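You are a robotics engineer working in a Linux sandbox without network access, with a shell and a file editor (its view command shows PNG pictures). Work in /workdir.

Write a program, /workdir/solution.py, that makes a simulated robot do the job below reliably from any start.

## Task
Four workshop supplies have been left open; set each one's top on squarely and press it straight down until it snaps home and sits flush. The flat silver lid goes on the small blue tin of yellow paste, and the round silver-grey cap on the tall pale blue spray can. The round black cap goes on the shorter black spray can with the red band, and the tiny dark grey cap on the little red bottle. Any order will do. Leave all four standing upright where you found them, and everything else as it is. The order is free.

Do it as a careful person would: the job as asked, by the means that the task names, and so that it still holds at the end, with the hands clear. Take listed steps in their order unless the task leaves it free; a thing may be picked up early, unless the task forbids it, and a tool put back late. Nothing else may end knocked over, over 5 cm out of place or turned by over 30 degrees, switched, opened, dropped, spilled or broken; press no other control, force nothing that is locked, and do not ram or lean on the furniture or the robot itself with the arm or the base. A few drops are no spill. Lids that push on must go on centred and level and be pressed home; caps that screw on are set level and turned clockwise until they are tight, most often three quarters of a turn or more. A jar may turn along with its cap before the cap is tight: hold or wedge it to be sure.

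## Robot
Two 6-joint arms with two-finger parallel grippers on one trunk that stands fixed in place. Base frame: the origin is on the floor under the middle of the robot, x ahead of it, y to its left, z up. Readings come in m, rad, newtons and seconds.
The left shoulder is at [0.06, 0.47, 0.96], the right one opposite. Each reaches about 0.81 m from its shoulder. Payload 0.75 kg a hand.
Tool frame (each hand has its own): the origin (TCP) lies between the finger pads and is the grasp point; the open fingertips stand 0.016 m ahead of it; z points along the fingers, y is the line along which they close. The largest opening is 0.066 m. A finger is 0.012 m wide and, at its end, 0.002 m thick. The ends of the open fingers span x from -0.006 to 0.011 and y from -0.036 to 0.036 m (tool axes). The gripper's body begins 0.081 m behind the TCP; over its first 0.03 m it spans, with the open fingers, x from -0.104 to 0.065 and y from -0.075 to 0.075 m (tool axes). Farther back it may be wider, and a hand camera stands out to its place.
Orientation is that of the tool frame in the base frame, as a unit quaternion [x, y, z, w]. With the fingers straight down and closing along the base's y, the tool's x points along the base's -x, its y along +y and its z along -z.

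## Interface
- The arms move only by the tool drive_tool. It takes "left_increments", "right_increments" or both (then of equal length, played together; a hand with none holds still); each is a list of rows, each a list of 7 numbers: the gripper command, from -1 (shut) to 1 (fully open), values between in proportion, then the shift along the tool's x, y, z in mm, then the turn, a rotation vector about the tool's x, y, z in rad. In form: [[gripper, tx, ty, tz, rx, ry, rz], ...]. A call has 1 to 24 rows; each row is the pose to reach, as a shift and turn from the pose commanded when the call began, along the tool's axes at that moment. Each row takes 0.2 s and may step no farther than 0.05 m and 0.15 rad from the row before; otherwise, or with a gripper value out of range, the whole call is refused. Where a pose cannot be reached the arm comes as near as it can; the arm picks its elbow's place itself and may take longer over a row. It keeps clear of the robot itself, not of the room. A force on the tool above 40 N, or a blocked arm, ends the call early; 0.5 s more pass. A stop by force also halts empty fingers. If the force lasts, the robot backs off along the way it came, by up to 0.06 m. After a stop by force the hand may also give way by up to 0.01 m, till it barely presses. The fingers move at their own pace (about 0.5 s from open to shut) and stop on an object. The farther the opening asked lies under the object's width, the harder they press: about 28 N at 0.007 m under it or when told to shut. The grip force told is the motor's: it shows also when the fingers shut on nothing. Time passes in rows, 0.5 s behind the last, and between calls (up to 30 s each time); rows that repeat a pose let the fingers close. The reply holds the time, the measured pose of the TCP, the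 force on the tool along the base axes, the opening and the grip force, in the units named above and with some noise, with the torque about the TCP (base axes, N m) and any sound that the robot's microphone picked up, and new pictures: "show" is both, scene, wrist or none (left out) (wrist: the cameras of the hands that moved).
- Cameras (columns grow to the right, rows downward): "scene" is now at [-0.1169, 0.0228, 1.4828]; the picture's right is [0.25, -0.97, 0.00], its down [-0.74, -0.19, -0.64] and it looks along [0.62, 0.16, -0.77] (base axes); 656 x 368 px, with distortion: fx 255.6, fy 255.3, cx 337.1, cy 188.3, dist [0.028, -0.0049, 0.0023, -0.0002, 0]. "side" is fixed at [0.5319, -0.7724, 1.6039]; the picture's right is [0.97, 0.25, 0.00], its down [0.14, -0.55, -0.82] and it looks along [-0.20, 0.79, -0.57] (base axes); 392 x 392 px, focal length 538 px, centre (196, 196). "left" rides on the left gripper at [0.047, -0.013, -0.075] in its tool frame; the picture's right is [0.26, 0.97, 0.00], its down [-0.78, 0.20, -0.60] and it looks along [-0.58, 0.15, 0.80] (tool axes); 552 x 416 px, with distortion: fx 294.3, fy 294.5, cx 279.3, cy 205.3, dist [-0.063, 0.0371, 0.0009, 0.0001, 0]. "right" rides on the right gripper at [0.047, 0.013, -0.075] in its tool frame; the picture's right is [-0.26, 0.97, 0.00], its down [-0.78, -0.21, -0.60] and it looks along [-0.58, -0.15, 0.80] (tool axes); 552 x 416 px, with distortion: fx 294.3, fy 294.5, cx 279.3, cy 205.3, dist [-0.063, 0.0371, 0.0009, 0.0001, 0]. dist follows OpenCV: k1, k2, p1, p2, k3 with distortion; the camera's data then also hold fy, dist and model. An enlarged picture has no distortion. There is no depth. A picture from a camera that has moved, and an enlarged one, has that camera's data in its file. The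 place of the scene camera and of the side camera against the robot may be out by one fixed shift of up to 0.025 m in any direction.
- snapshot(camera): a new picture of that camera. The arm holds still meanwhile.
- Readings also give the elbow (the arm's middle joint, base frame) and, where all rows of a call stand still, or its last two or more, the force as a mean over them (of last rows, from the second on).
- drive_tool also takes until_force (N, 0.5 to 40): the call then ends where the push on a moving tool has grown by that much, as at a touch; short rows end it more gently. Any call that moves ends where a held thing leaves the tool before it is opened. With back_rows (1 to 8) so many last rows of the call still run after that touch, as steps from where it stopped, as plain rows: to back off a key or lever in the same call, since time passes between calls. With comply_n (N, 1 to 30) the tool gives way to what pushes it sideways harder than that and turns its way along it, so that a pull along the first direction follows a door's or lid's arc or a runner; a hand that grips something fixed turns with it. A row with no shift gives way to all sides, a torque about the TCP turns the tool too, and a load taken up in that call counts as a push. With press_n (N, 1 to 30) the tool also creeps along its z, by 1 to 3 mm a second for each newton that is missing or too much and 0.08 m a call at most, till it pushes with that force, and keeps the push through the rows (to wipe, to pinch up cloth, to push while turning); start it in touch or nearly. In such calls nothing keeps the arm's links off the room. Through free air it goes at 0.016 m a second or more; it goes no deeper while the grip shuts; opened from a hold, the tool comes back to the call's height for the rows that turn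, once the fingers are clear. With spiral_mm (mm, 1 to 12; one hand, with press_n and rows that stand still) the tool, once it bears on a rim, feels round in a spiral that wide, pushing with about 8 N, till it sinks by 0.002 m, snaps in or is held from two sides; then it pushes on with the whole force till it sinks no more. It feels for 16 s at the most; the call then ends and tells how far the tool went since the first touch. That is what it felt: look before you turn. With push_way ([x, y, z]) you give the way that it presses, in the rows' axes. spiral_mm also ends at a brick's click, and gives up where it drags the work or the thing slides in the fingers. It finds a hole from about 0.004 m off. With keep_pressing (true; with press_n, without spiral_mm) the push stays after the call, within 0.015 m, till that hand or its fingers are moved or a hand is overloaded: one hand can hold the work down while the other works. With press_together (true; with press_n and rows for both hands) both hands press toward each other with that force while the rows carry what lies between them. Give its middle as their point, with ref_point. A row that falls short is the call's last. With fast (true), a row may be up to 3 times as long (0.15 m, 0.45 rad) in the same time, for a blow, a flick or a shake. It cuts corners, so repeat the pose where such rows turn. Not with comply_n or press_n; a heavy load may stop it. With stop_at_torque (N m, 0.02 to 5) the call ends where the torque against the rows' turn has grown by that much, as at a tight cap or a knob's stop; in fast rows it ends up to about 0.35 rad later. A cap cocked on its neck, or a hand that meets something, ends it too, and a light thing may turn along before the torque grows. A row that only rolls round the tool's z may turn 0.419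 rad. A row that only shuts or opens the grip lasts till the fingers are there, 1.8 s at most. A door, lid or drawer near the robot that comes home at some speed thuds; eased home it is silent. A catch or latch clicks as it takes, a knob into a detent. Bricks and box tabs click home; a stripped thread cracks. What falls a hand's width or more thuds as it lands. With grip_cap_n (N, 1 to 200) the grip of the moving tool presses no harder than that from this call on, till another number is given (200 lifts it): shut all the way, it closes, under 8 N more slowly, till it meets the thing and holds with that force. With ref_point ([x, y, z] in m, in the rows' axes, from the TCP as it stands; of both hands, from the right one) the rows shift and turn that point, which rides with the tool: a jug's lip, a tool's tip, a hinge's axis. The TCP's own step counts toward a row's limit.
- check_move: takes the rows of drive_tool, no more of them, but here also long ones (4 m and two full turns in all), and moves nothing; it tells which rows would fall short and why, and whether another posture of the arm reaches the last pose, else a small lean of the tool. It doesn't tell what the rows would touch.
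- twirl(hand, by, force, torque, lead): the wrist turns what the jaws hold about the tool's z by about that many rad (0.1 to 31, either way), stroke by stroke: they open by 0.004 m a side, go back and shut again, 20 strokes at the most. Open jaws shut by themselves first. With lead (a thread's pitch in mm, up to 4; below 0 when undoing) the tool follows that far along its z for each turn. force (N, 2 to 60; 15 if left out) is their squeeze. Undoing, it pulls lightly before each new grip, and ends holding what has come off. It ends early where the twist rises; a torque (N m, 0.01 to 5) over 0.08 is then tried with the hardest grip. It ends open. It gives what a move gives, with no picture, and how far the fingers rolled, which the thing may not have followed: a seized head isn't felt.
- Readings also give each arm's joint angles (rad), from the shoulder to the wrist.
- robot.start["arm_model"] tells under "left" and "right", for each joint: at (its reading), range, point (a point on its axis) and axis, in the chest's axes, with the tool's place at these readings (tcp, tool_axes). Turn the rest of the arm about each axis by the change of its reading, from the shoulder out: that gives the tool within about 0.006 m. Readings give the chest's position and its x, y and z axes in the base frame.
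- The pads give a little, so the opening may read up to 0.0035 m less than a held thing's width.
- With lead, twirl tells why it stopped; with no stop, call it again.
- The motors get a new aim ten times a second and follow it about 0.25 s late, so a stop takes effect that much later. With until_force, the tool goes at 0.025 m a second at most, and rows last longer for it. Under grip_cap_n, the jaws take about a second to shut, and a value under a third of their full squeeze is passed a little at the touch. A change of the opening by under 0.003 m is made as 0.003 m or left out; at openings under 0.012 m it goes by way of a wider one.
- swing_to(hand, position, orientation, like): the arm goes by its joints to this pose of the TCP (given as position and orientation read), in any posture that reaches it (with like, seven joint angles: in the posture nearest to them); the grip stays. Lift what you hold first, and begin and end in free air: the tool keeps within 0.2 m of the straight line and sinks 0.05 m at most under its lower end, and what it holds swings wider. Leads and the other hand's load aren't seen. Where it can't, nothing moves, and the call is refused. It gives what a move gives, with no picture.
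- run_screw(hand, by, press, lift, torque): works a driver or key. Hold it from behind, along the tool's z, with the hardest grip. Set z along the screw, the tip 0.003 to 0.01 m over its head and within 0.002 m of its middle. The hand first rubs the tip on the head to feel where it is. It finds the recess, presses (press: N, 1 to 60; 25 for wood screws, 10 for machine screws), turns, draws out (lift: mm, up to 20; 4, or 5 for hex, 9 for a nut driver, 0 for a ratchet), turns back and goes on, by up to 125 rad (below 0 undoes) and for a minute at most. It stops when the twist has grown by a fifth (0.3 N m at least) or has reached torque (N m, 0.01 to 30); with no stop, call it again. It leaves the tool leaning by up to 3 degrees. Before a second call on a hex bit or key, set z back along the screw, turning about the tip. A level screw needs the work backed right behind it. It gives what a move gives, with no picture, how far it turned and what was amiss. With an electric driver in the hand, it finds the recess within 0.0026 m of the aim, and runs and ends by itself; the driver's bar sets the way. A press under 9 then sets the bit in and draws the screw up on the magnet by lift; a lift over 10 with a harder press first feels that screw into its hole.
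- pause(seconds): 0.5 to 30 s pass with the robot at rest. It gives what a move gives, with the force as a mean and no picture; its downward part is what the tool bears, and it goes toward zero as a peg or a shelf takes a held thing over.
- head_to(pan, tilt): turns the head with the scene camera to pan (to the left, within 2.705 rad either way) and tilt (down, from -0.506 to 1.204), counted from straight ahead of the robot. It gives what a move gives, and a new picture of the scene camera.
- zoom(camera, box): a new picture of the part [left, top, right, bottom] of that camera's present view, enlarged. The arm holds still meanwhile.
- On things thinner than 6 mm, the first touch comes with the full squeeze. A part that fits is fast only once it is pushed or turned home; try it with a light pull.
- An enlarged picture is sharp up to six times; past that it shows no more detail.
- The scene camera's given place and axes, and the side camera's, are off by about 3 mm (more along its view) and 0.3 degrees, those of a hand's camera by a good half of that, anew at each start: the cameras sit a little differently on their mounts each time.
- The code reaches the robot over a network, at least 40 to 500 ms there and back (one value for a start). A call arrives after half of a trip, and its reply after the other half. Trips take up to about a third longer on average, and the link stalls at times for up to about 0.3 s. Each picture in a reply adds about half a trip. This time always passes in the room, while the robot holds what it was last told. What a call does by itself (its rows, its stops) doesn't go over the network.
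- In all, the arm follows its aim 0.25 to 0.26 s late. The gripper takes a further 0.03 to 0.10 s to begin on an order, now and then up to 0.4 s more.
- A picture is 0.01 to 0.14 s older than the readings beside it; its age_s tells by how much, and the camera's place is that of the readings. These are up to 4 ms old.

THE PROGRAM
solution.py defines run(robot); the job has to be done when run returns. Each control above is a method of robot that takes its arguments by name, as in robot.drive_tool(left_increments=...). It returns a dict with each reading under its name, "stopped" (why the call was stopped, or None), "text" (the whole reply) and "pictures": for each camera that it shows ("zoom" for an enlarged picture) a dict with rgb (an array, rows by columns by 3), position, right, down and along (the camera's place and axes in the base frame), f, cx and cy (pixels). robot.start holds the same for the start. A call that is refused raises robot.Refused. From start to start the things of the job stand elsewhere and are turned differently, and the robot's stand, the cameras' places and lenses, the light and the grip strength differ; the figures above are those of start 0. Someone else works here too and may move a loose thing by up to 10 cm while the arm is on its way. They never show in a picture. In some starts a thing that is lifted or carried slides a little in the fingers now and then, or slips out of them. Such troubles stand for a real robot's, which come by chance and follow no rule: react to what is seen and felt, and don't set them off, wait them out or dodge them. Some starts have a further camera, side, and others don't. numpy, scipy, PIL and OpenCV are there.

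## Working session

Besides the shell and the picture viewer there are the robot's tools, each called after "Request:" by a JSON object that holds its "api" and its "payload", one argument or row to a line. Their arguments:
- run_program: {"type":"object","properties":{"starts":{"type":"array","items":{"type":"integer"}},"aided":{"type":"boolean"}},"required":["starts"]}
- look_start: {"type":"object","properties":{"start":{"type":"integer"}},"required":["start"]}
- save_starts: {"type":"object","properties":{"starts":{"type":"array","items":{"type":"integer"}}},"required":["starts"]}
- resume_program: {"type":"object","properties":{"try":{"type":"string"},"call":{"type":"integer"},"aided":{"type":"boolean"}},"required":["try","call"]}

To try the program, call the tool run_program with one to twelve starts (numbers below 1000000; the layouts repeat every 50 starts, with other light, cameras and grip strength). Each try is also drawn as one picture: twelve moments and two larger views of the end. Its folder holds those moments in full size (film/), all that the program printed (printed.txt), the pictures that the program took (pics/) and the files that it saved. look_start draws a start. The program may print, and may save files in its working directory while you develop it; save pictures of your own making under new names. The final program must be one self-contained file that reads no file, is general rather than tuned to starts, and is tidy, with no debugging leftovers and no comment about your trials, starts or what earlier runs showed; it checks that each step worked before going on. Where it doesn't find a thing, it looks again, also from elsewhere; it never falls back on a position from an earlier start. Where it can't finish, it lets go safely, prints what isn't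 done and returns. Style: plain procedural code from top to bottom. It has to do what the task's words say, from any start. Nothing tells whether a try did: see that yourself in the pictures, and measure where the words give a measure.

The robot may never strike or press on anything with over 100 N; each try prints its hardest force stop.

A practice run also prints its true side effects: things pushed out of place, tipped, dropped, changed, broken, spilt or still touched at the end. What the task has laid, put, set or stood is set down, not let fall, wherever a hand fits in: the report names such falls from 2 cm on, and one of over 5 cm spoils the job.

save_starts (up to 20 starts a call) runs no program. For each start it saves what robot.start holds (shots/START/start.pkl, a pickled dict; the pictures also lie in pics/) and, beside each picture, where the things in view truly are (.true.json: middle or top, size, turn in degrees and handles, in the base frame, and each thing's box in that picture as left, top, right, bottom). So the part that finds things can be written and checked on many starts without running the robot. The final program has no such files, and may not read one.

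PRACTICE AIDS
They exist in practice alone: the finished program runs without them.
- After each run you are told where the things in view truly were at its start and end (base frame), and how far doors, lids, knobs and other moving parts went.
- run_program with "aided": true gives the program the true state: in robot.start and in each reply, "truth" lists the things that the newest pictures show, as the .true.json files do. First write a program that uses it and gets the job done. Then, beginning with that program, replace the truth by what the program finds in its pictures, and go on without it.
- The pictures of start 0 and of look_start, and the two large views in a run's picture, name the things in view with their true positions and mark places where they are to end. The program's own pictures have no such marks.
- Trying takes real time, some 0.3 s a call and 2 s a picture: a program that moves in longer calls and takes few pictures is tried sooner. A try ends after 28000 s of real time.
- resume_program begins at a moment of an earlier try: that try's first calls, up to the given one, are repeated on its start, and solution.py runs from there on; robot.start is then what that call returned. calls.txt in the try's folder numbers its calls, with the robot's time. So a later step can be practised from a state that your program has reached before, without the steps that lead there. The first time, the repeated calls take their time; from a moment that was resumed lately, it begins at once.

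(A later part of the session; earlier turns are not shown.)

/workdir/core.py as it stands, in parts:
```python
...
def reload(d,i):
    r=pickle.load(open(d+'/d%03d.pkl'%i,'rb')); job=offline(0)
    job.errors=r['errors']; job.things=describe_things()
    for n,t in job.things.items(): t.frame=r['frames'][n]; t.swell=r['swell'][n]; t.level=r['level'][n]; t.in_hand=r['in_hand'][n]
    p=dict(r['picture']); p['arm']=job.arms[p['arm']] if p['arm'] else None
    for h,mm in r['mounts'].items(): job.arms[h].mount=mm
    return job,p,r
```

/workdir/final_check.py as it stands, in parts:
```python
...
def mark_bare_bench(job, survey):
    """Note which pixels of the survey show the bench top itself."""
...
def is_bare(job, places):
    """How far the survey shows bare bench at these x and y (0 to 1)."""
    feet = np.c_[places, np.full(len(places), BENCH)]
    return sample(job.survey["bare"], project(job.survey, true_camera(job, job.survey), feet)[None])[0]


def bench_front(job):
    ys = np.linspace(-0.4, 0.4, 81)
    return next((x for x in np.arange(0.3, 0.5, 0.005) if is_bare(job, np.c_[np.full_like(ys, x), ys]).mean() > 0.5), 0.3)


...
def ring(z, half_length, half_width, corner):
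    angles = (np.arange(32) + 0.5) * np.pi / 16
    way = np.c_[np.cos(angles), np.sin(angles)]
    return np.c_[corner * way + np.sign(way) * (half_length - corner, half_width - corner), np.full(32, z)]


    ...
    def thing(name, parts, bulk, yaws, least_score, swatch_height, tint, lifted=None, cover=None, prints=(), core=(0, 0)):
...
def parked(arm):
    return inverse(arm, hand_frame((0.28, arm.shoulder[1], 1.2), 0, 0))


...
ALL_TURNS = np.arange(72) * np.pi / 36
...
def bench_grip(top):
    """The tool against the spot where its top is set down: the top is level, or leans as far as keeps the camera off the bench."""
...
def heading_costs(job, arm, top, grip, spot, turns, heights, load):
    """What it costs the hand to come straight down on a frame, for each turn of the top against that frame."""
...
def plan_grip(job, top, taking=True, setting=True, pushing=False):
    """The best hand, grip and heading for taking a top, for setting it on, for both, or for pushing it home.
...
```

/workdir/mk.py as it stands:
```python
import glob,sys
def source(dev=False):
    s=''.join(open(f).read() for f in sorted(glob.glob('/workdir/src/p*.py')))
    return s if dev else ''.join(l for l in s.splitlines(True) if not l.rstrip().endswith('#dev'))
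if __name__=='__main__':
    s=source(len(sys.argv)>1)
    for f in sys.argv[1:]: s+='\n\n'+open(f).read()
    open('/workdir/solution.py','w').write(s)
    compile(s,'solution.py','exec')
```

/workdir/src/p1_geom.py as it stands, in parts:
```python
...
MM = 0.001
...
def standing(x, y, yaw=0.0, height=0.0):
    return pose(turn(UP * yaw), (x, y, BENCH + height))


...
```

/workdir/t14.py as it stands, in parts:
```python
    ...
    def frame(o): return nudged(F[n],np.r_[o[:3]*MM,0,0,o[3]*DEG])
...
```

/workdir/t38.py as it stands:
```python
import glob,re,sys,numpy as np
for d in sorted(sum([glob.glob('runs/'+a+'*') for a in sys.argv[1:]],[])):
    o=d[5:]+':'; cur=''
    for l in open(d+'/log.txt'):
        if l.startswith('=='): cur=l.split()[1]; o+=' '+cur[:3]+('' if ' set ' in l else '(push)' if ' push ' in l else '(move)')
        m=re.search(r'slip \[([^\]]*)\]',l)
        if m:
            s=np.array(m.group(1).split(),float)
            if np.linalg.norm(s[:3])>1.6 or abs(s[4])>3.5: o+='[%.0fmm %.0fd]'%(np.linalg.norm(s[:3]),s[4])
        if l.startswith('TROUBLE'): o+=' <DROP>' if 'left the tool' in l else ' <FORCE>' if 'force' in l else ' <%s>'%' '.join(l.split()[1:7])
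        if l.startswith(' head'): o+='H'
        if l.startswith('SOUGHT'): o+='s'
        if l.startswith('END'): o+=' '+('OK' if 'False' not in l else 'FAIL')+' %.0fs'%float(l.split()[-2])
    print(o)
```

```bash
cd /workdir && cat src/p8_main.py; cat t18.py
```

```text
# ---------------------------------------------------------------- the job

MOST_TRIES = 12  # steps spent on each top


def find(job, picture, thing):
    """Look for a thing where it was and all over the bench; True if it shows.

    A top that has been carried may also lie on its base, and the lid may lean on whatever it fell beside."""
    def around(frame, reach):
        return frame[:2, 3] - reach, frame[:2, 3] + reach

    def try_out(low, high, level, favour, *tilts):
        frame, score = search(job, picture, thing, np.maximum(low, (bench_front(job) - 5 * MM, -1)), high, level, *tilts)
        unmoved = score and thing.frame is not None and norm(frame[:3, 3] - thing.frame[:3, 3]) < 4 * MM
        job.found.append('%s%s:%.2f' % (thing.name[:3] + thing.name[-2:] if favour == level == 0 else '', '^' * bool(level > 0) + '/' * len(tilts), score))  #dev
        if score > thing.least_score * (0.7 if unmoved else 1):
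            finds.append((score + favour, frame, level))

    finds = []
    try_out(*WORK_AREA, 0.0, 0.0)
    if thing.frame is not None:
        try_out(*around(thing.frame, 5 * MM), thing.level, 0.03 + 0.1 * bool(thing.level))
    if thing.carried:
        try_out(*around(thing.base.frame, (110 if thing.done else 33) * MM), thing.seat, 0.1)
    for prop in job.things.values() if thing.carried and thing.prints and not thing.done else ():
        if (prop is not thing and prop.frame is not None and not prop.level and norm(prop.frame[:2, 3] - thing.frame[:2, 3]) < 0.15
                and all(score < 0.88 + 0.1 * bool(level) for score, _, level in finds)):
            try_out(*around(prop.frame, prop.radius + 30 * MM), 0.0, -0.03, LEANINGS)
    if finds:
        _, thing.frame, thing.level = max(finds, key=lambda found: found[0])
    if finds and thing.carried:
        thing.done &= thing.level > 0
        if thing.done:
            thing.base.frame = standing(*thing.frame[:2, 3], yaw_of(thing.frame if thing.yaws > 1 else thing.base.frame))
    job.found.append('|' if finds else '!|')  #dev
    return bool(finds)


def find_things(job):
    """Bring the places of all things up to date; for what the head does not see, the hands look from all sides."""
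    picture, held = take_survey(job), [arm.held for arm in job.arms.values() if arm.held]
    job.found = []  #dev
    for thing in sorted(job.things.values(), key=lambda thing: not thing.carried):
        covered = any(top.base is thing and top.level for top in job.tops)
        leant_on = any(top.base is thing and top.carried and top.seen and leans(top.frame) for top in job.tops)
        thing.seen = covered or any(thing is top for top in held) or find(job, picture, thing) or leant_on
    log('FOUND', draw(job, picture, [t for t in job.things.values() if t.frame is not None]), *job.found)  #dev
    sought = [thing for top in job.tops if not top.done for thing in (top, top.base) if not thing.seen and thing.searches < 2]
    for arm in job.arms.values():
        for q in viewpoints(arm) if arm.ready and not held else ():
            if not all(thing.seen for thing in sought):
                go(job, arm, q)
                picture = hand_picture(job, arm)
                picture = stitched([enlarged(job, picture, corner, 1.9) for corner in itertools.product((0, 1e4), repeat=2)])
                job.found = []  #dev
                for thing in sought:
                    thing.seen = thing.seen or find(job, picture, thing)
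                log('SOUGHT', draw(job, picture, [t for t in job.things.values() if t.frame is not None]), *job.found)  #dev
        park(job, arm)
    for thing in sought:
        thing.searches += not (thing.seen or held)


def follow(job, thing):
    """Take a thing's new place if the head sees that it has been moved."""
    before = thing.frame
    find(job, take_survey(job), thing)
    log(' follow', *job.found[-3:], (thing.frame[:3, 3] - before[:3, 3]) / MM)  #dev
    if norm(thing.frame[:3, 3] - before[:3, 3]) < 5 * MM:
        thing.frame = before


def park(job, arm):
    if not arm.held and np.abs(arm.q - parked(arm)).max() > 0.1:
        go(job, arm, parked(arm))
    return True


def finish_carrying(job, arm, setting):
    """Set the held top on its base if that is wanted and can be done, else put it down."""
    top = arm.held
    if setting and (top.base.seen or top.base.doubted is None) and np.isfinite(plan_setting(job, arm, top, inv(top.in_hand))[0]):
        put_on(job, arm, top)
    else:
        put_down(job, arm, top)


def work_on(job):
    """Take the next step of the job; False if there is none left that can be taken."""
    for arm in job.arms.values():
        if arm.held:
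            arm.held.tries += 1
            if arm.held.tries < MOST_TRIES:
                look_at_held(job, arm, arm.held)
                finish_carrying(job, arm, arm.held.failures < 3)
            else:
                leave(job, arm)
            return True
    best = None
    for top in job.tops:
        if top.seen and top.base.seen and not top.done and top.tries < MOST_TRIES and (best is None or best[1].cost > 15):
            plan = plan_step(job, top)
            if plan.cost < (best[1].cost if best else np.inf):
                best = top, plan
    if best is None:
        return False
    job.top, plan = best
    log('==', job.top.name, 'push' if plan.pushing else 'set' if plan.setting else 'move', plan.text, 't %.0f' % job.reply["time_s"])  #dev
    job.top.tries += 1
    if plan.pushing:
        push_home(job, job.top, plan)
    elif plan.shoving:
        shove(job, job.top, plan)
    else:
        pick_up(job, job.top, plan)
        follow(job, job.top.base)
        finish_carrying(job, plan.arm, plan.setting)
    return True


def recover(job, arm):
    """After a trouble: open the hand unless it carries its top, and rise clear."""
    top = arm.held
    if top and (top.done or not holds(arm)):
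        top.level = top.seat * top.done
        top.frame = standing(*(true_tool(job, arm) @ top.in_hand)[:2, 3], yaw_of(top.frame), top.level)
        let_go(job, arm, top)
    elif top:
        rise(job, arm, np.clip(BENCH + top.base.height + top.hover - (true_tool(job, arm) @ top.in_hand)[2, 3], 5 * MM, 35 * MM))
    elif true_tool(job, arm)[2, 3] < BENCH + 0.23:
        rise(job, arm, 35 * MM)


def leave(job, arm):
    """Put down what the hand still holds, on what is below it if there is no better place, and park."""
    if arm.held:
        attempt(job, put_down, arm, arm.held)
    if arm.held:
        top = arm.held
        frame = true_tool(job, arm) @ top.in_hand
        over_base = norm(frame[:2, 3] - top.base.frame[:2, 3]) < top.base.radius + top.radius
        lower_to(job, arm, top, standing(*(top.base.frame if over_base else frame)[:2, 3], yaw_of(frame), over_base * (top.seat + 3 * MM)))
    park(job, arm)


def attempt(job, step, *arguments):
    """Take a step; if it goes wrong, say so, free the hands and return None."""
    try:
        return step(job, *arguments)
    except (Trouble, job.robot.Refused) as trouble:
        print("Trouble:", trouble)
        log('TROUBLE', trouble, job.reply["time_s"], [a.gap for a in job.arms.values()])  #dev
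    if job.top:
        job.top.failures += 1
    for arm in job.arms.values():
        try:
            recover(job, arm)
        except (Trouble, job.robot.Refused) as trouble:
            print("Trouble:", trouble)
    return None


def prepare(job):
    """Park the arms, survey the bench and calibrate the cameras and the arms against it."""
    for arm in job.arms.values():
        travel(job, arm, [parked(arm)])
    job.survey = take_survey(job)
    mark_bare_bench(job, job.survey)
    for arm in job.arms.values():
        calibrate_arm(job, arm)
    return any(arm.ready for arm in job.arms.values())


def run(robot):
    things = describe_things()
    job = SimpleNamespace(robot=robot, arms={hand: describe_arm(robot.start, hand) for hand in HANDS}, things=things,
                          tops=[things[name] for name in ("lid", "tiny cap", "black cap", "silver cap")], top=None,
                          errors=np.zeros(48), spread=np.diag(np.square(SCENE_SPREAD + 2 * ARM_SPREAD)),
                          random=np.random.default_rng(0))
    note(job, robot.start)
    for arm in job.arms.values():
        arm.aim = arm.q
        seat_camera(job, tagged(robot.start["pictures"][arm.name], arm))
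    if attempt(job, prepare) or attempt(job, prepare):
        for _ in range(len(job.tops) * (MOST_TRIES + 1)):
            attempt(job, find_things)
            if attempt(job, work_on) is False:
                break
            for arm in job.arms.values():
                any(attempt(job, park, arm) for _ in range(4))
        for arm in job.arms.values():
            attempt(job, leave, arm)
    for top in job.tops:
        print("The %s is %s the %s." % (top.name, "fast on" if top.done else "NOT fast on", top.base.name))
    log('END', [top.done for top in job.tops], job.reply["time_s"], time.process_time())  #dev
import mk
from core import *
exec(compile(mk.source(True),'core_src','exec'))
from truth import truth
import multiprocessing as mp
cv2.setNumThreads(1)
def scene(s):
    job=offline(s); job.things=describe_things(); tr=truth(s); job.random=np.random.default_rng(0)
    j5,job.survey,_=load('017_start4',1); job.errors[:6]=j5.errors[:6]; job.survey['covered']=np.ones(job.survey['rgb'].shape[:2],bool); mark_bare_bench(job,job.survey)
    b=job.survey['bare']; job.survey['bare']=cv2.morphologyEx(b,cv2.MORPH_CLOSE,np.ones((1,151)))
    shift=tr['lid'][0]-.45; job.errors[0]+=shift
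    for n,th in job.things.items(): th.frame=standing(*tr[n][:2],tr[n][2]*DEG)
    for a in job.arms.values(): a.ready=True; a.q=parked(a); a.gap=.066
    return job
def one(s):
    job=scene(s); o='%2d'%s; t=time.time()
    for n in ('lid','tiny cap','black cap','silver cap'):
        top=job.things[n]; p=plan_step(job,top)
        if not np.isfinite(p.cost): o+=' | NONE'; continue
        o+=' |'+p.text
        if not p.setting:
            top.in_hand=inv(p.grip); top.frame=free_spot(job,p.arm,top); top.tries=1; p=plan_step(job,top); o+=' M(%3.0f %3.0f %3.0f)'%(*top.frame[:2,3]/MM,yaw_of(top.frame)/DEG)+p.text
        r=plan_setting(job,p.arm,top,p.grip)[2]
        if r: o+=' ROLL%.0f'%(r/DEG)
        top.frame=shifted(top.base.frame,UP*top.seat); top.level=top.seat
        p=plan_step(job,top); o+=' %3.1f'%(p.cost) if p.pushing else ' NONE'
    return o+' %.1f'%(time.time()-t)
if __name__=='__main__':
    for o in mp.Pool(2).map(one,[int(a) for a in sys.argv[1:]] or range(30)): print(o)
```

```bash
cd /workdir && ls runs/035_start205 | head -20; ls -d runs/*start*5 ; python t38.py 0 2>/dev/null | grep move; cat src/p7_hand.py
```

```text
calls.txt
d001.jpg
d001.pkl
d002.jpg
d002.pkl
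d003.jpg
d003.pkl
d004.jpg
d004.pkl
d005.jpg
d005.pkl
d006.jpg
d006.pkl
d007.jpg
d007.pkl
d008.jpg
d008.pkl
d009.jpg
d009.pkl
d010.jpg
runs/012_start5
runs/016_start5
runs/017_start55
runs/018_start5
runs/018_start65
runs/021_start5
runs/021_start65
runs/022_start65
runs/023_start65
runs/025_start125
runs/029_start125
runs/030_start155
runs/030_start175
runs/034_start215
runs/035_start205


# ---------------------------------------------------------------- close work

PAD_GIVE = 0.4 * MM
OVERRUN = 3.5 * MM  # how far below its seat a top is pushed at most
CARRYING_GRIP = 8  # N; a harder grip squashes the thin caps
HELD_SPREAD = np.array([2 * MM, 1 * MM, 2 * MM, 1.5 * DEG, 4 * DEG, 1.5 * DEG])
SWELL_SPREAD = np.array([0.008, 0.015])
CLEAR_VIEW = 0.55  # share of a can's edges that must agree for its place to count as seen
SURE_VIEW = 0.65  # the same for the small things, and for a can to need no second look
CLOSE_SPREAD = np.array([5 * MM, 5 * MM, 1 * MM, 0.3 * DEG, 0.3 * DEG, 5 * DEG])
ROUGH = np.array([1.2 * MM] * 3 + [1 * DEG] * 3)
CENTRING = np.array([0.5 * MM, 0.5 * MM, 1.2 * MM] + [0.6 * DEG] * 3)
LOWERING = np.array([1.2 * MM, 1.2 * MM, 0.4 * MM] + [1.2 * DEG] * 3)
PRESSING = np.array([0.5 * MM, 0.5 * MM, 0.4 * MM] + [0.7 * DEG] * 3)


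def corners(thing):
    return placed(thing.frame, np.vstack([part.points for part in parts_at(thing, thing.frame)]))


def close_up(job, picture, points):
    """The part of a hand's picture that shows the points, enlarged where that pays."""
    pixels = np.clip(project(picture, true_camera(job, picture), points), 0, picture["rgb"].shape[1::-1])
    low, high = pixels.min(0), pixels.max(0)
    factor = min(np.min(picture["rgb"].shape[1::-1] / (high - low + 30)), 3)
    return enlarged(job, picture, (low + high) / 2, factor) if factor > 1.3 else picture


def locate(job, picture, thing, reach=0.0, least=0.4, loose=False):
    """Refine the place of a standing thing, which may be off by reach; returns the share of edges that agree.

    Where the hand's own height is unsure, the thing's is left loose."""
    starts = [thing.frame if leans(thing.frame) or loose else standing(*thing.frame[:2, 3], yaw_of(thing.frame), thing.level)]
    if reach:
        shifts = grid(max(reach, loose * 4 * MM), 1 * MM, (1, 1, loose))
        scores = scan(job, picture, thing, starts[0], shifts, blockers_of(job, picture, thing))
        starts.append(shifted(starts[0], shifts[np.argmax(scores - 3 * norm(shifts, axis=1))]))
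    spread = CLOSE_SPREAD * (1, 1, 3 if loose else 1, 1, 1, 1)
    frame, support = max((fit_standing(job, picture, thing, start, spread) for start in starts), key=lambda found: found[1])
    job.dbg = '%.2f' % support, mmdeg(difference(frame, thing.frame))  #dev
    if support > least:
        thing.frame = frame
    return support


def fit_held(job, picture, top, in_hand):
    """How the top sits in the fingers, starting from a guess: (share of edges that agree, frame in the hand, swell)."""
    tool = picture_tool(picture, job.errors)
    swell = np.array([min((picture["gap"] + PAD_GIVE) / top.width - 1, 0) * top.soft, 0])

    def moved(change):
        return tool @ nudged(np.eye(4), change[:6]) @ in_hand @ swelling(top, swell + change[6:])

    change, support = fit(job, picture, top, moved, np.r_[HELD_SPREAD, SWELL_SPREAD * (top.soft or 0.01)], (12, 8, 5, 3, 2, 1.5, 1.5))
    return support, nudged(np.eye(4), change[:6]) @ in_hand, swell + change[6:]


def slid_guesses(job, picture, top):
    """The likeliest frames in the hand for a top that may have slid or swung between the fingers."""
    tool, shifts, guesses = picture_tool(picture, job.errors), grid(14 * MM, 1 * MM, (1, 0, 1)), []
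    for swing in np.arange(-30, 31, 10) * DEG:
        in_hand = shifted(pose(turn((0, swing, 0)), (0, 0, 0)) @ shifted(top.in_hand, -TIP.mean(0)), TIP.mean(0))
        frame = tool @ in_hand @ swelling(top, top.swell)
        scores = scan(job, picture, top, frame, shifts @ tool[:3, :3].T, blockers_of(job, picture, top))
        guesses.append((scores.max(), shifted(in_hand, shifts[scores.argmax()])))
    return [in_hand for _, in_hand in sorted(guesses, key=lambda guess: -guess[0])[:3]]


def holds(arm):
    return arm.held is not None and 0.75 * arm.held.width < arm.gap < arm.held.width + 4 * MM


def look_at_top(job, arm, top, reach=0.0):
    picture = hand_picture(job, arm)
    if reach:
        locate(job, picture, top, reach)
    close = close_up(job, picture, corners(top))
    support = locate(job, close, top)
    log(' look', draw(job, close, [top]), int(picture['calibrated']), *job.dbg, top.frame[:3, 3] / MM, tru(job, top.name))  #dev
    if support < 0.5:
        top.disproved.append(top.frame[:3, 3])
        raise Trouble("the %s is not where it was" % top.name)


def look_at_held(job, arm, top, reach=0.0):
    """Measure how the top sits in the fingers and, given a reach, where its base stands; returns how well the base shows."""
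    picture = hand_picture(job, arm)
    if not holds(arm):
        log(' lost', draw(job, picture, []), arm.gap / MM, tru(job, top.name))  #dev
        raise Trouble("the %s is not in the fingers" % top.name)
    top.frame = true_tool(job, arm) @ top.in_hand
    points = corners(top)
    if reach:
        below = corners(top.base)
        points = np.vstack([points, below[below[:, 2] > BENCH + top.seat - 45 * MM]])
    close = close_up(job, picture, points)
    support, in_hand, swell = fit_held(job, close, top, top.in_hand)
    s0 = support  #dev
    if support < 0.9 * top.support:
        others = [fit_held(job, close, top, guess) for guess in slid_guesses(job, picture, top)]
        support, in_hand, swell = max([(support + 0.03, in_hand, swell)] + others, key=lambda found: found[0])
    slip = mmdeg(difference(in_hand, top.in_hand)); job.dbg = ()  #dev
    if support < 0.45:
        log(' unseen', draw(job, picture, [top]), s0, support, arm.gap / MM, tru(job, top.name))  #dev
        raise Trouble("the %s cannot be made out in the fingers" % top.name)
    top.support, top.in_hand, top.swell, top.frame = support, in_hand, swell, true_tool(job, arm) @ in_hand
    seen = locate(job, close, top.base, reach, CLEAR_VIEW if top.soft else SURE_VIEW, top.soft and not picture["calibrated"]) if reach else 0.0
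    log(' held', draw(job, close, [top, top.base] if reach else [top]), int(picture['calibrated']), s0, support, 'slip', slip, 'base', *job.dbg, 'REL', relative(top), 'sw', top.swell * 100, 'gap %.1f' % (arm.gap / MM), tru(job, top.name, top.base.name))  #dev
    return seen


def go(job, arm, goal):
    """Travel to a posture by a clear route, slowly at both of its ends."""
    vias = route(job, arm, goal)
    for k, via in enumerate(vias):
        if np.abs(via - arm.q).max() > 0.005:
            travel(job, arm, [via], 0.015 if k in (0, len(vias) - 1) else 0.025)


def slide(job, arm, tool, pace=0.008):
    """Move the tool along a straight line to a frame."""
    here = true_tool(job, arm)
    change = difference(tool, here)
    shares = np.linspace(0, 1, int(norm(change[:3]) / 0.015) + 2)[1:]
    travel(job, arm, [joints_for(job, arm, nudged(here, change * share)) for share in shares], pace)


def rise(job, arm, height):
    slide(job, arm, shifted(true_tool(job, arm), UP * height))


def lowest_tip(tool, gap):
    return min(placed(tool, TIP + (0, side * gap / 2, 0))[:, 2].min() for side in (-1, 1))


def ease(job, arm):
    """Take the push off whatever the hand bears on."""
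    aims = spaced(arm, arm.aim, arm.q + trail(arm, arm.q, arm.way), 0.02)
    play(job, arm, aims + aims[-1:])


def let_go(job, arm, top):
    arm.held, top.swell = None, np.zeros(2)
    set_fingers(job, arm, opening_for(top))
    rise(job, arm, top.height + 8 * MM)


def pick_up(job, top, plan):
    arm = plan.arm

    def over(height):
        return raised(top.frame, height, plan.turned) @ plan.grip

    arm.opening = opening_for(top)
    go(job, arm, joints_for(job, arm, over(top.height + 15 * MM)))
    log(' route', job.dbg)  #dev
    look_at_top(job, arm, top, 12 * MM)
    for height in (top.height - top.tip_height + 7 * MM, 4.5 * MM):
        slide(job, arm, over(height), 0.006)
        settle(job, arm, over(height), CENTRING)
        look_at_top(job, arm, top)
    settle(job, arm, over(2 * MM), CENTRING, 3)
    settle(job, arm, over(0), LOWERING, 3)
    log(' off', mmdeg(difference(true_tool(job, arm), over(0))), 'F', arm.force)  #dev
    set_fingers(job, arm, 0, CARRYING_GRIP if top.height > 6 * MM else 200)
    top.in_hand = inv(true_tool(job, arm)) @ raised(top.frame, 0, plan.turned)
    top.in_hand[1, 3] = inv(plan.grip)[1, 3]
    arm.held, top.support, top.carried, top.pushed, top.disproved = top, 0.75, True, False, []
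    look_at_held(job, arm, top)
    rise(job, arm, top.base.height + top.hover - top.level if top.level else 22 * MM)
    top.level = 0.0
    look_at_held(job, arm, top)


def lower_to(job, arm, top, spot):
    """Bring a held top straight down to a frame and leave it there."""
    tool = spot @ bench_grip(top)
    for height in (8 * MM, 1 * MM):
        slide(job, arm, shifted(tool, UP * (height + max(BENCH + 1 * MM - lowest_tip(tool, arm.gap), 0))), 0.005)
    top.frame, top.level = spot, spot[2, 3] - BENCH
    let_go(job, arm, top)


def put_down(job, arm, top):
    spot = free_spot(job, arm, top)
    if spot is None:
        raise Trouble("there is no room to set the %s down" % top.name)
    go(job, arm, joints_for(job, arm, shifted(spot, UP * 20 * MM) @ bench_grip(top)))
    log(' route', job.dbg, 'spot', spot[:3, 3] / MM, yaw_of(spot) / DEG)  #dev
    look_at_held(job, arm, top)
    lower_to(job, arm, top, spot)


def height_in(job, arm, over):
    """The height for which over(height) is where the tool stands."""
    return true_tool(job, arm)[2, 3] - over(0)[2, 3]


def press(job, arm, top, over):
    """Push straight down in small steps, keeping the top centred and level, until it snaps home or will not."""
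    for _ in range(30):
        height = height_in(job, arm, over)
        log('   step', relative(top, true_tool(job, arm) @ top.in_hand), 'F', arm.force, 'lead', (arm.aim - arm.q) / MM, 'gap %.1f' % (arm.gap / MM))  #dev
        if (top.done or height < top.seat - OVERRUN or arm.force[2] > 30
                or lowest_tip(true_tool(job, arm), arm.gap) < BENCH + top.shoulder + 0.5 * MM):
            break
        travel(job, arm, [arm.q + correction(job, arm, over(height - 1.5 * MM), PRESSING)], 0.003)
    ease(job, arm)


def check_base(job, arm, top):
    """Make sure that the base still stands under the held top, by the hand's camera or else by the head's.

    A base that neither shows is trusted where it has been found afresh at the same place, or is low and wholly hidden."""
    base = top.base
    expected, support = base.frame[:3, 3], look_at_held(job, arm, top, 4 * MM)
    if support < SURE_VIEW and (support or base.height > 20 * MM):
        seen = find(job, take_survey(job), base)
        log(' head', job.found[-1], base.frame[:3, 3] / MM)  #dev
        if norm(base.frame[:3, 3] - expected) > 8 * MM:
            raise Trouble("the %s has been moved" % base.name)
        if not seen and (base.doubted is None or norm(base.doubted - expected) > 8 * MM):
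            base.doubted = expected
            raise Trouble("the %s does not show" % base.name)


def heed_lean(job, arm, top):
    """A cap that tips in the fingers has met its can off centre: the hand lies farther toward the lean than was thought."""
    lean, place = top.frame[:2, 2], arm.errors[15:17]
    if norm(lean) > 3 * DEG:
        job.errors[place] += 2.5 * MM * unit(lean)
        job.spread[place, place] += (2.5 * MM) ** 2
        log(' heeded', lean / DEG)  #dev


def put_on(job, arm, top):
    base = top.base
    _, turned, roll = plan_setting(job, arm, top, inv(top.in_hand))
    log(' setting c%.1f h%.0f r%.0f' % (_, (turned + yaw_of(base.frame)) / DEG, roll / DEG))  #dev

    def over(height):
        return upright(base.frame, height, turned) @ hinged(roll, -np.sign(roll) * top.width / 2) @ inv(top.in_hand)

    def come_to(height):
        settle(job, arm, over(height_in(job, arm, over) - 1 * MM), ROUGH, 2)
        slide(job, arm, over(height), 0.005)
        settle(job, arm, over(height), CENTRING)

    go(job, arm, joints_for(job, arm, over(base.height + top.hover + 6 * MM)))
    log(' route', job.dbg)  #dev
    check_base(job, arm, top)
    for height in np.arange(base.height + top.hover, top.seat + 10 * MM, -12 * MM):
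        come_to(height)
        look_at_held(job, arm, top, 2 * MM)
    if roll:
        come_to(top.seat + 2.5 * MM)
        log(' lay', relative(top, true_tool(job, arm) @ top.in_hand))  #dev
    for _ in range(0 if roll else 2):
        if not top.done:
            come_to(top.seat + 7 * MM)
            set_fingers(job, arm, 0)
            if look_at_held(job, arm, top, 2 * MM) < CLEAR_VIEW and top.soft:
                heed_lean(job, arm, top)
            if joints_for(job, arm, over(top.seat))[4] < 0.2:
                raise Trouble("the %s has turned too far in the fingers" % top.name)
            settle(job, arm, over(top.seat + 6 * MM), CENTRING)
            press(job, arm, top, over)
    if not top.done and top.soft:
        look_at_held(job, arm, top)
        if leans(top.frame) or not top.seat - 1.5 * MM < top.frame[2, 3] - base.frame[2, 3] < top.seat + 3.5 * MM:
            raise Trouble("the %s does not go onto the %s" % (top.name, base.name))
    top.level, top.frame = top.seat, upright(base.frame, top.seat)
    let_go(job, arm, top)
    log(' end', draw(job, hand_picture(job, arm), [top, base]), top.done, tru(job, top.name, base.name))  #dev


def push_home(job, top, plan):
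    """Press a top that lies loose on its base with the shut fingertips, if it lies centred."""
    arm, turned = plan.arm, yaw_of(top.frame) + plan.turned - yaw_of(top.base.frame)

    def over(height):
        return upright(top.base.frame, height, turned) @ plan.grip

    arm.opening, top.pushed = opening_for(top), True
    go(job, arm, joints_for(job, arm, over(top.seat + 25 * MM)))
    look_at_top(job, arm, top, 8 * MM)
    log(' lies', relative(top))  #dev
    if norm(top.frame[:2, 3] - top.base.frame[:2, 3]) > 3 * MM and np.isfinite(plan_step(job, top).cost):
        raise Trouble("the %s lies off centre" % top.name)
    top.in_hand = inv(plan.grip)  #dev
    set_fingers(job, arm, 0)
    slide(job, arm, over(top.seat + 7 * MM), 0.005)
    settle(job, arm, over(top.seat + 7 * MM), CENTRING)
    press(job, arm, top, over)
    rise(job, arm, 25 * MM)
    log(' pushed', draw(job, hand_picture(job, arm), [top, top.base]), top.done, tru(job, top.name, top.base.name))  #dev


def shove(job, top, plan):
    """Push a lid along the bench by one of its ends, with the fingertips a little apart so that it runs straight."""
    arm = plan.arm

    def at(distance, height=0.0):
        return along(top, plan.turned, plan.shoving * distance, height) @ plan.grip

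    arm.opening, hover = opening_for(top), top.frame[2, 3] - BENCH + top.base.height + 10 * MM
    go(job, arm, joints_for(job, arm, at(0, hover)))
    look_at_top(job, arm, top, 12 * MM)
    set_fingers(job, arm, SHOVE_GAP)
    for height in (hover, 6 * MM):
        slide(job, arm, at(SHOVE[0], height), 0.006)
        settle(job, arm, at(SHOVE[0], height), ROUGH, 3)
    for distance in SHOVE:
        slide(job, arm, at(distance), 0.004)
        log('   shove', 'F', arm.force, mmdeg(difference(true_tool(job, arm), at(distance))))  #dev
    slide(job, arm, at(SHOVE[-1] - 4 * MM, 8 * MM), 0.004)
    rise(job, arm, 20 * MM)
    top.frame = along(top, plan.turned, plan.shoving * (SHOVE[-1] + SHOVE_REACH))
    log(' shoved', draw(job, hand_picture(job, arm), [top, top.base]), top.frame[:3, 3] / MM, tru(job, top.name, top.base.name))  #dev
```

```bash
cd /workdir && cat dm.py; cat core.py; cat dev_log.py; grep -n "def mark_bare_bench" -A32 src/p4_find.py src/p2_calib.py src/p3_shapes.py | cut -c1-200
```

```text
import sys,glob,cv2,numpy as np
# dm.py rundir cols scale ids...
d=sorted(glob.glob('/workdir/runs/'+sys.argv[1]+'*'))[0]; cols=int(sys.argv[2]); sc=float(sys.argv[3])
ids=[int(x) for x in sys.argv[4:]]
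fs=[d+'/d%03d.jpg'%i for i in ids] or sorted(glob.glob(d+'/d*.jpg'))
ims=[cv2.resize(cv2.imread(f),(int(552*sc),int(416*sc)),interpolation=cv2.INTER_AREA) for f in fs]
while len(ims)%cols: ims.append(ims[0]*0)
cv2.imwrite('/workdir/v/a.png',np.vstack([np.hstack(ims[r*cols:r*cols+cols]) for r in range(len(ims)//cols)]))
import mk,pickle,json,time,glob,sys
log=lambda *a:None
mmdeg=lambda d:np.r_[d[:3]/MM,d[3:]/DEG]
exec(compile(mk.source(),'core_src','exec'))
np.set_printoptions(precision=2,suppress=True,linewidth=170)
def offline(start):
    st=pickle.load(open(f'/workdir/shots/{start}/start.pkl','rb'))
    job=SimpleNamespace(arms={h:describe_arm(st,h) for h in HANDS},errors=np.zeros(48),spread=np.diag(np.array(SCENE_SPREAD+ARM_SPREAD*2)**2))
    job.snapped=False; job.found=[]
    for a in job.arms.values(): a.calibrated_at=np.zeros(6)
    return job
def fix(p,**kw): return dict(p,cx=p['cx']-.5,cy=p['cy']-.5,**kw)
def load(run,i):
    d=sorted(glob.glob('/workdir/runs/'+run+'*'))[0]; r=pickle.load(open(d+'/d%03d.pkl'%i,'rb'))
    job=offline(int(d.split('start')[1])%50); job.errors=r['errors']; job.things=describe_things()
    for n,t in job.things.items():
        t.frame=r['frames'][n]; t.in_hand=r['in_hand'][n]; t.swell=r.get('swell',{}).get(n,np.zeros(2)); t.level=r.get('level',{}).get(n,0.)
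    p=dict(r['picture']); p['arm']=job.arms[p['arm']] if p['arm'] else None
    if 'mounts' in r:
        for h,m in r['mounts'].items(): job.arms[h].mount=m
    if p['arm'] and 'read' not in p: p['read']=given_camera(p)@inv(p['arm'].mount)
    return job,p,r
def reload(d,i):
    r=pickle.load(open(d+'/d%03d.pkl'%i,'rb')); job=offline(0)
    job.errors=r['errors']; job.things=describe_things()
    for n,t in job.things.items(): t.frame=r['frames'][n]; t.swell=r['swell'][n]; t.level=r['level'][n]; t.in_hand=r['in_hand'][n]
    p=dict(r['picture']); p['arm']=job.arms[p['arm']] if p['arm'] else None
    for h,mm in r['mounts'].items(): job.arms[h].mount=mm
    return job,p,r
import pickle, time
np.set_printoptions(precision=1,suppress=True,linewidth=200)
LOG=open('log.txt','w'); MOVES=open('moves.txt','w')
def log(*a): LOG.write(' '.join(('%.2f'%x if isinstance(x,float) else str(x)) for x in a)+'\n'); LOG.flush()
NAMES={'flux tin':'tin','zinc spray can':'blue can','glue activator can':'black can','threadlock bottle':'bottle','zinc spray can cap':'silver cap','glue activator can cap':'black cap','flux tin lid':'lid','threadlock cap':'tiny cap'}
def true_things(reply):
    t=reply.get('truth') or []
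    if isinstance(t,dict): t=t.get('things',t)
    return {NAMES.get(x['name'],x['name']):x for x in t}
def tru(job,*names):
    t=true_things(job.reply)
    return ' '.join('%s:%s t%s y%s'%(n[:9],(np.array(t[n]['centre'])*1000).round().astype(int),t[n].get('tilt'),t[n].get('yaw')) for n in names if n in t)
def mmdeg(d): return np.r_[d[:3]/MM,d[3:]/DEG]
NPIC=[0]
def draw(job,p,things,tag=''):
    cam=true_camera(job,p); im=np.ascontiguousarray(p['rgb'][:,:,::-1]); im=(255*(im/255.)**.75).astype(np.uint8)
    for th in things:
        fr=th.frame@swelling(th,th.swell); pts,n=outline(p,cam,parts_at(th,fr),fr,blockers_of(job,p,th),160); px=project(p,cam,placed(fr,pts))
        if not len(px): continue
        d,cl=nearest_edges(p,px,n,1.5)
        for (u,v),g in zip(px,cl*np.exp(-.5*(d/1.2)**2)): cv2.circle(im,(int(u*16),int(v*16)),16,(0,int(255*g),int(255*(1-g))),-1,cv2.LINE_AA,4)
    if im.shape[1]>1000: im=cv2.resize(im,None,fx=.6,fy=.6,interpolation=cv2.INTER_AREA)
    NPIC[0]+=1; cv2.putText(im,'%d %s'%(NPIC[0],tag),(4,16),0,.5,(0,255,255),1); cv2.imwrite('d%03d.jpg'%NPIC[0],im)
    q={k:v for k,v in p.items() if k not in('edges','tints','arm','covered')}; q['arm']=p['arm'].name if p['arm'] else None
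    pickle.dump(dict(picture=q,errors=job.errors,frames={n:t.frame for n,t in job.things.items()},names=[t.name for t in things],truth=true_things(job.reply),tag=tag,mounts={h:a.mount for h,a in job.arms.items()},level={n:t.level for n,t in job.things.items()},swell={n:t.swell for n,t in job.things.items()},in_hand={n:getattr(t,'in_hand',None) for n,t in job.things.items()}),open('d%03d.pkl'%NPIC[0],'wb'))
    return NPIC[0]

def sounds(job):
    return {k:v for k,v in job.reply.items() if not k.startswith(('left','right','chest','head')) and k not in('text','pictures','truth','time_s','stopped')}

def relative(top,f=None):
    f=top.frame if f is None else f; b=top.base.frame; h=(inv(b)@f)[2,3]
    return np.r_[(f[:3,3]-placed(b,UP*h))[:2]/MM,h/MM,(f[:2,2]-b[:2,2])/DEG,((yaw_of(f)-yaw_of(b))/DEG+90)%180-90 if top.yaws>1 else 0]
src/p2_calib.py:178:def mark_bare_bench(job, survey):
src/p2_calib.py-179-    """Note which pixels of the survey show the bench top itself."""
src/p2_calib.py-180-    colour = np.log((cv2.medianBlur(survey["rgb"], 9).astype(np.float32) + 5) / bench_colour(job, survey))
src/p2_calib.py-181-    plain = (np.abs(colour.mean(2)) < 0.42) & (np.ptp(colour, axis=2) < 0.2) & survey["covered"]
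src/p2_calib.py-182-    _, labels, sizes, _ = cv2.connectedComponentsWithStats(cv2.erode(plain.astype(np.uint8), np.ones((7, 7))))
src/p2_calib.py-183-    survey["bare"] = (labels == 1 + np.argmax(sizes[1:, cv2.CC_STAT_AREA])).astype(np.float32)
src/p2_calib.py-184-    survey["grey"] = log_grey(survey)
src/p2_calib.py-185-
src/p2_calib.py-186-
src/p2_calib.py-187-def is_bare(job, places):
src/p2_calib.py-188-    """How far the survey shows bare bench at these x and y (0 to 1)."""
src/p2_calib.py-189-    feet = np.c_[places, np.full(len(places), BENCH)]
src/p2_calib.py-190-    return sample(job.survey["bare"], project(job.survey, true_camera(job, job.survey), feet)[None])[0]
src/p2_calib.py-191-
src/p2_calib.py-192-
src/p2_calib.py-193-def bench_front(job):
src/p2_calib.py-194-    ys = np.linspace(-0.4, 0.4, 81)
src/p2_calib.py-195-    return next((x for x in np.arange(0.3, 0.5, 0.005) if is_bare(job, np.c_[np.full_like(ys, x), ys]).mean() > 0.5), 0.3)
```

```bash
cd /workdir && python dm.py 035_start205 1 1.8 8; for r in 030_start155 018_start5 021_start5 017_start55; do python t38.py $r; done
```

```text
030_start155: lid(move) lid tin[2mm 0d]H bla silH OK 680s
018_start5: lid(move) lid <DROP> lid <DROP> lid(push) <the lid lies off centre 317.00> lid tinH bla sil[2mm -0d]H OK 776s
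021_start5: lid(move) lid tin bla sil[3mm -0d]H OK 610s
021_start54: lid tin blaH sil[2mm 0d]H OK 624s
017_start55: lid lid(push) lid(push) lid(push) lid(push) lid(push) tin bla sil[3mm -0d] FAIL 914s
```

View /workdir/v/a.png

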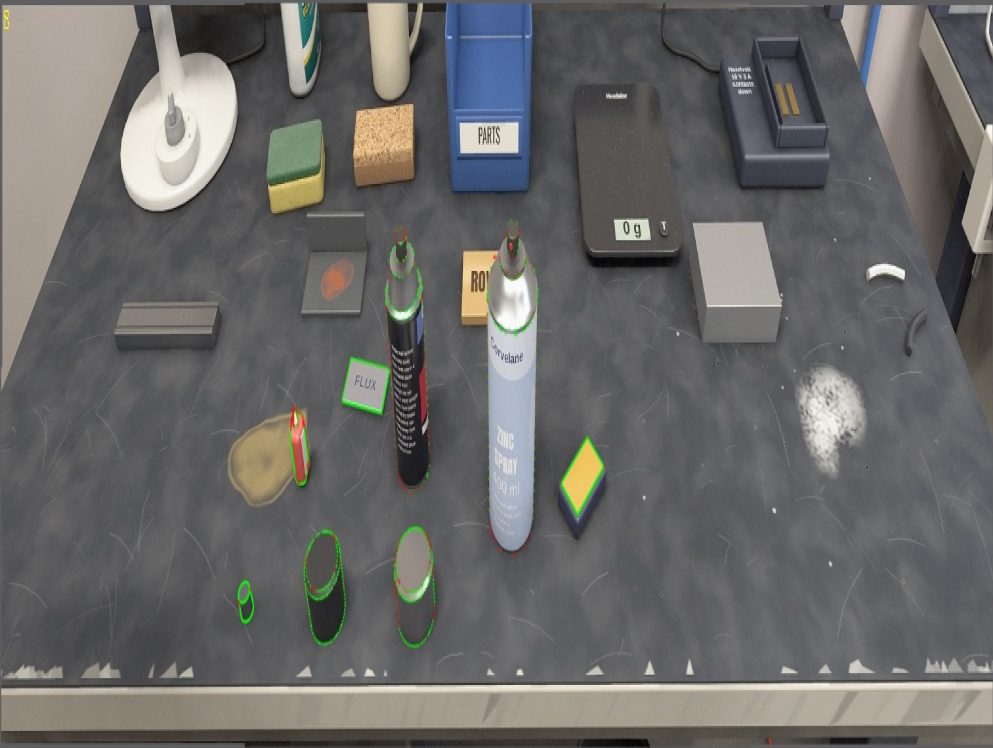

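```bash
cd /workdir && grep -h "spot\|== lid" runs/030_start155/log.txt runs/021_start5/log.txt; cat > t60.py <<'EOF'
import mk
from core import *
exec(compile(mk.source(True),'core_src','exec'))
d='runs/035_start205'
j1,survey,_=reload(d,1)
job,p,r=reload(d,6)
job.random=np.random.default_rng(0)
job.survey=survey; survey['covered']=np.ones(survey['rgb'].shape[:2],bool); mark_bare_bench(job,survey)
for a in job.arms.values(): a.ready=True; a.q=parked(a); a.gap=.066
top=job.things['lid']; arm=job.arms['left']; print(bench_front(job))
ideal=plan_grip(job,top,taking=False); print(ideal.text)
grip=bench_grip(top)
others = [thing for thing in job.things.values() if thing is not top and thing.frame is not None]
for x in np.arange(bench_front(job) + 0.045, 0.58, 0.025):
    o='%3.0f '%(x/MM)
    for y in np.arange(-.3,.3,.03):
        place=(x,y)
        bare=is_bare(job, place + ring(0, 1, 1, 1)[:, :2] * np.tile([0.015, 0.035], 16)[:, None]).mean()
        if bare<=.9: o+='    b   '; continue
        if not all(norm(thing.frame[:2, 3] - place) > thing.radius + 50 * MM for thing in others): o+='    o   '; continue
        heights, load = (0, top.height + 8 * MM), (top, top.in_hand)
        costs = heading_costs(job, arm, top, grip, standing(*place), ALL_TURNS, heights, load)
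        again = np.minimum(heading_costs(job, ideal.arm, top, ideal.grip, standing(*place), ALL_TURNS, heights, load), 30)
        tot=costs+np.minimum(again, np.roll(again, len(again) // 2))
        o+='%3.0f/%3.0f '%(min(costs.min(),99),min(tot.min(),99))
    print(o)
print('    '+''.join('%7.0f '%(y/MM) for y in np.arange(-.3,.3,.03)))
EOF
OMP_NUM_THREADS=1 python t60.py
```

```text
== lid move l-24 p 33 r  0 h -90 c 4.5 t 65
 route 2.73 n332 legs3 spot [ 395. -150.  900.] -55.00
== lid set r  0 p 30 r  0 h -55 c 1.1 t 153
== lid move l-24 p 33 r  0 h -90 c 4.5 t 65
 route 2.54 n360 legs3 spot [ 395. -150.  900.] -55.00
== lid set r  0 p 30 r  0 h -55 c 1.2 t 151
0.35000000000000003
r  0 p 30 r  0 h -91 c 0.6
395  99/ 99  99/ 99  99/ 99  99/ 99  99/ 99     o       o       o       o       b       b       b       o       b       b       b       o       b       b       b   
420  99/ 99  99/ 99  99/ 99  99/ 99     o       o       o       o       b       b       b       b       o       b       b       b       b       b       b       o   
445  99/ 99  99/ 99  99/ 99  99/ 99     o       b       b       b       b       b       b       b       o       b       b       b       o       o       b       o   
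470  99/ 99  99/ 99  99/ 99  99/ 99     o       b       b       b       b       b       b       b       o       b       b       b       o     1/ 31     o       o   
495  99/ 99  99/ 99  99/ 99  99/ 99     b       b       b       b       b       b       b       b       o       b       b       b       o     1/ 31     o       b   
520  99/ 99  99/ 99  99/ 99  99/ 99     o       b       b       b       b       b       b       b       o       b       b       b       b     0/ 30     o       b   
545  99/ 99  99/ 99  99/ 99  99/ 99  99/ 99     o       o       o       b       b       b       b    99/ 99     b       b       b       b     1/ 31   1/ 31     b   
570  99/ 99  99/ 99  99/ 99  99/ 99  99/ 99  99/ 99  99/ 99  99/ 99     b       b       b       b    99/ 99     b       b       b       b     0/ 30   0/ 30   0/ 30 
       -300    -270    -240    -210    -180    -150    -120     -90     -60     -30      -0      30      60      90     120     150     180     210     240     270 
```

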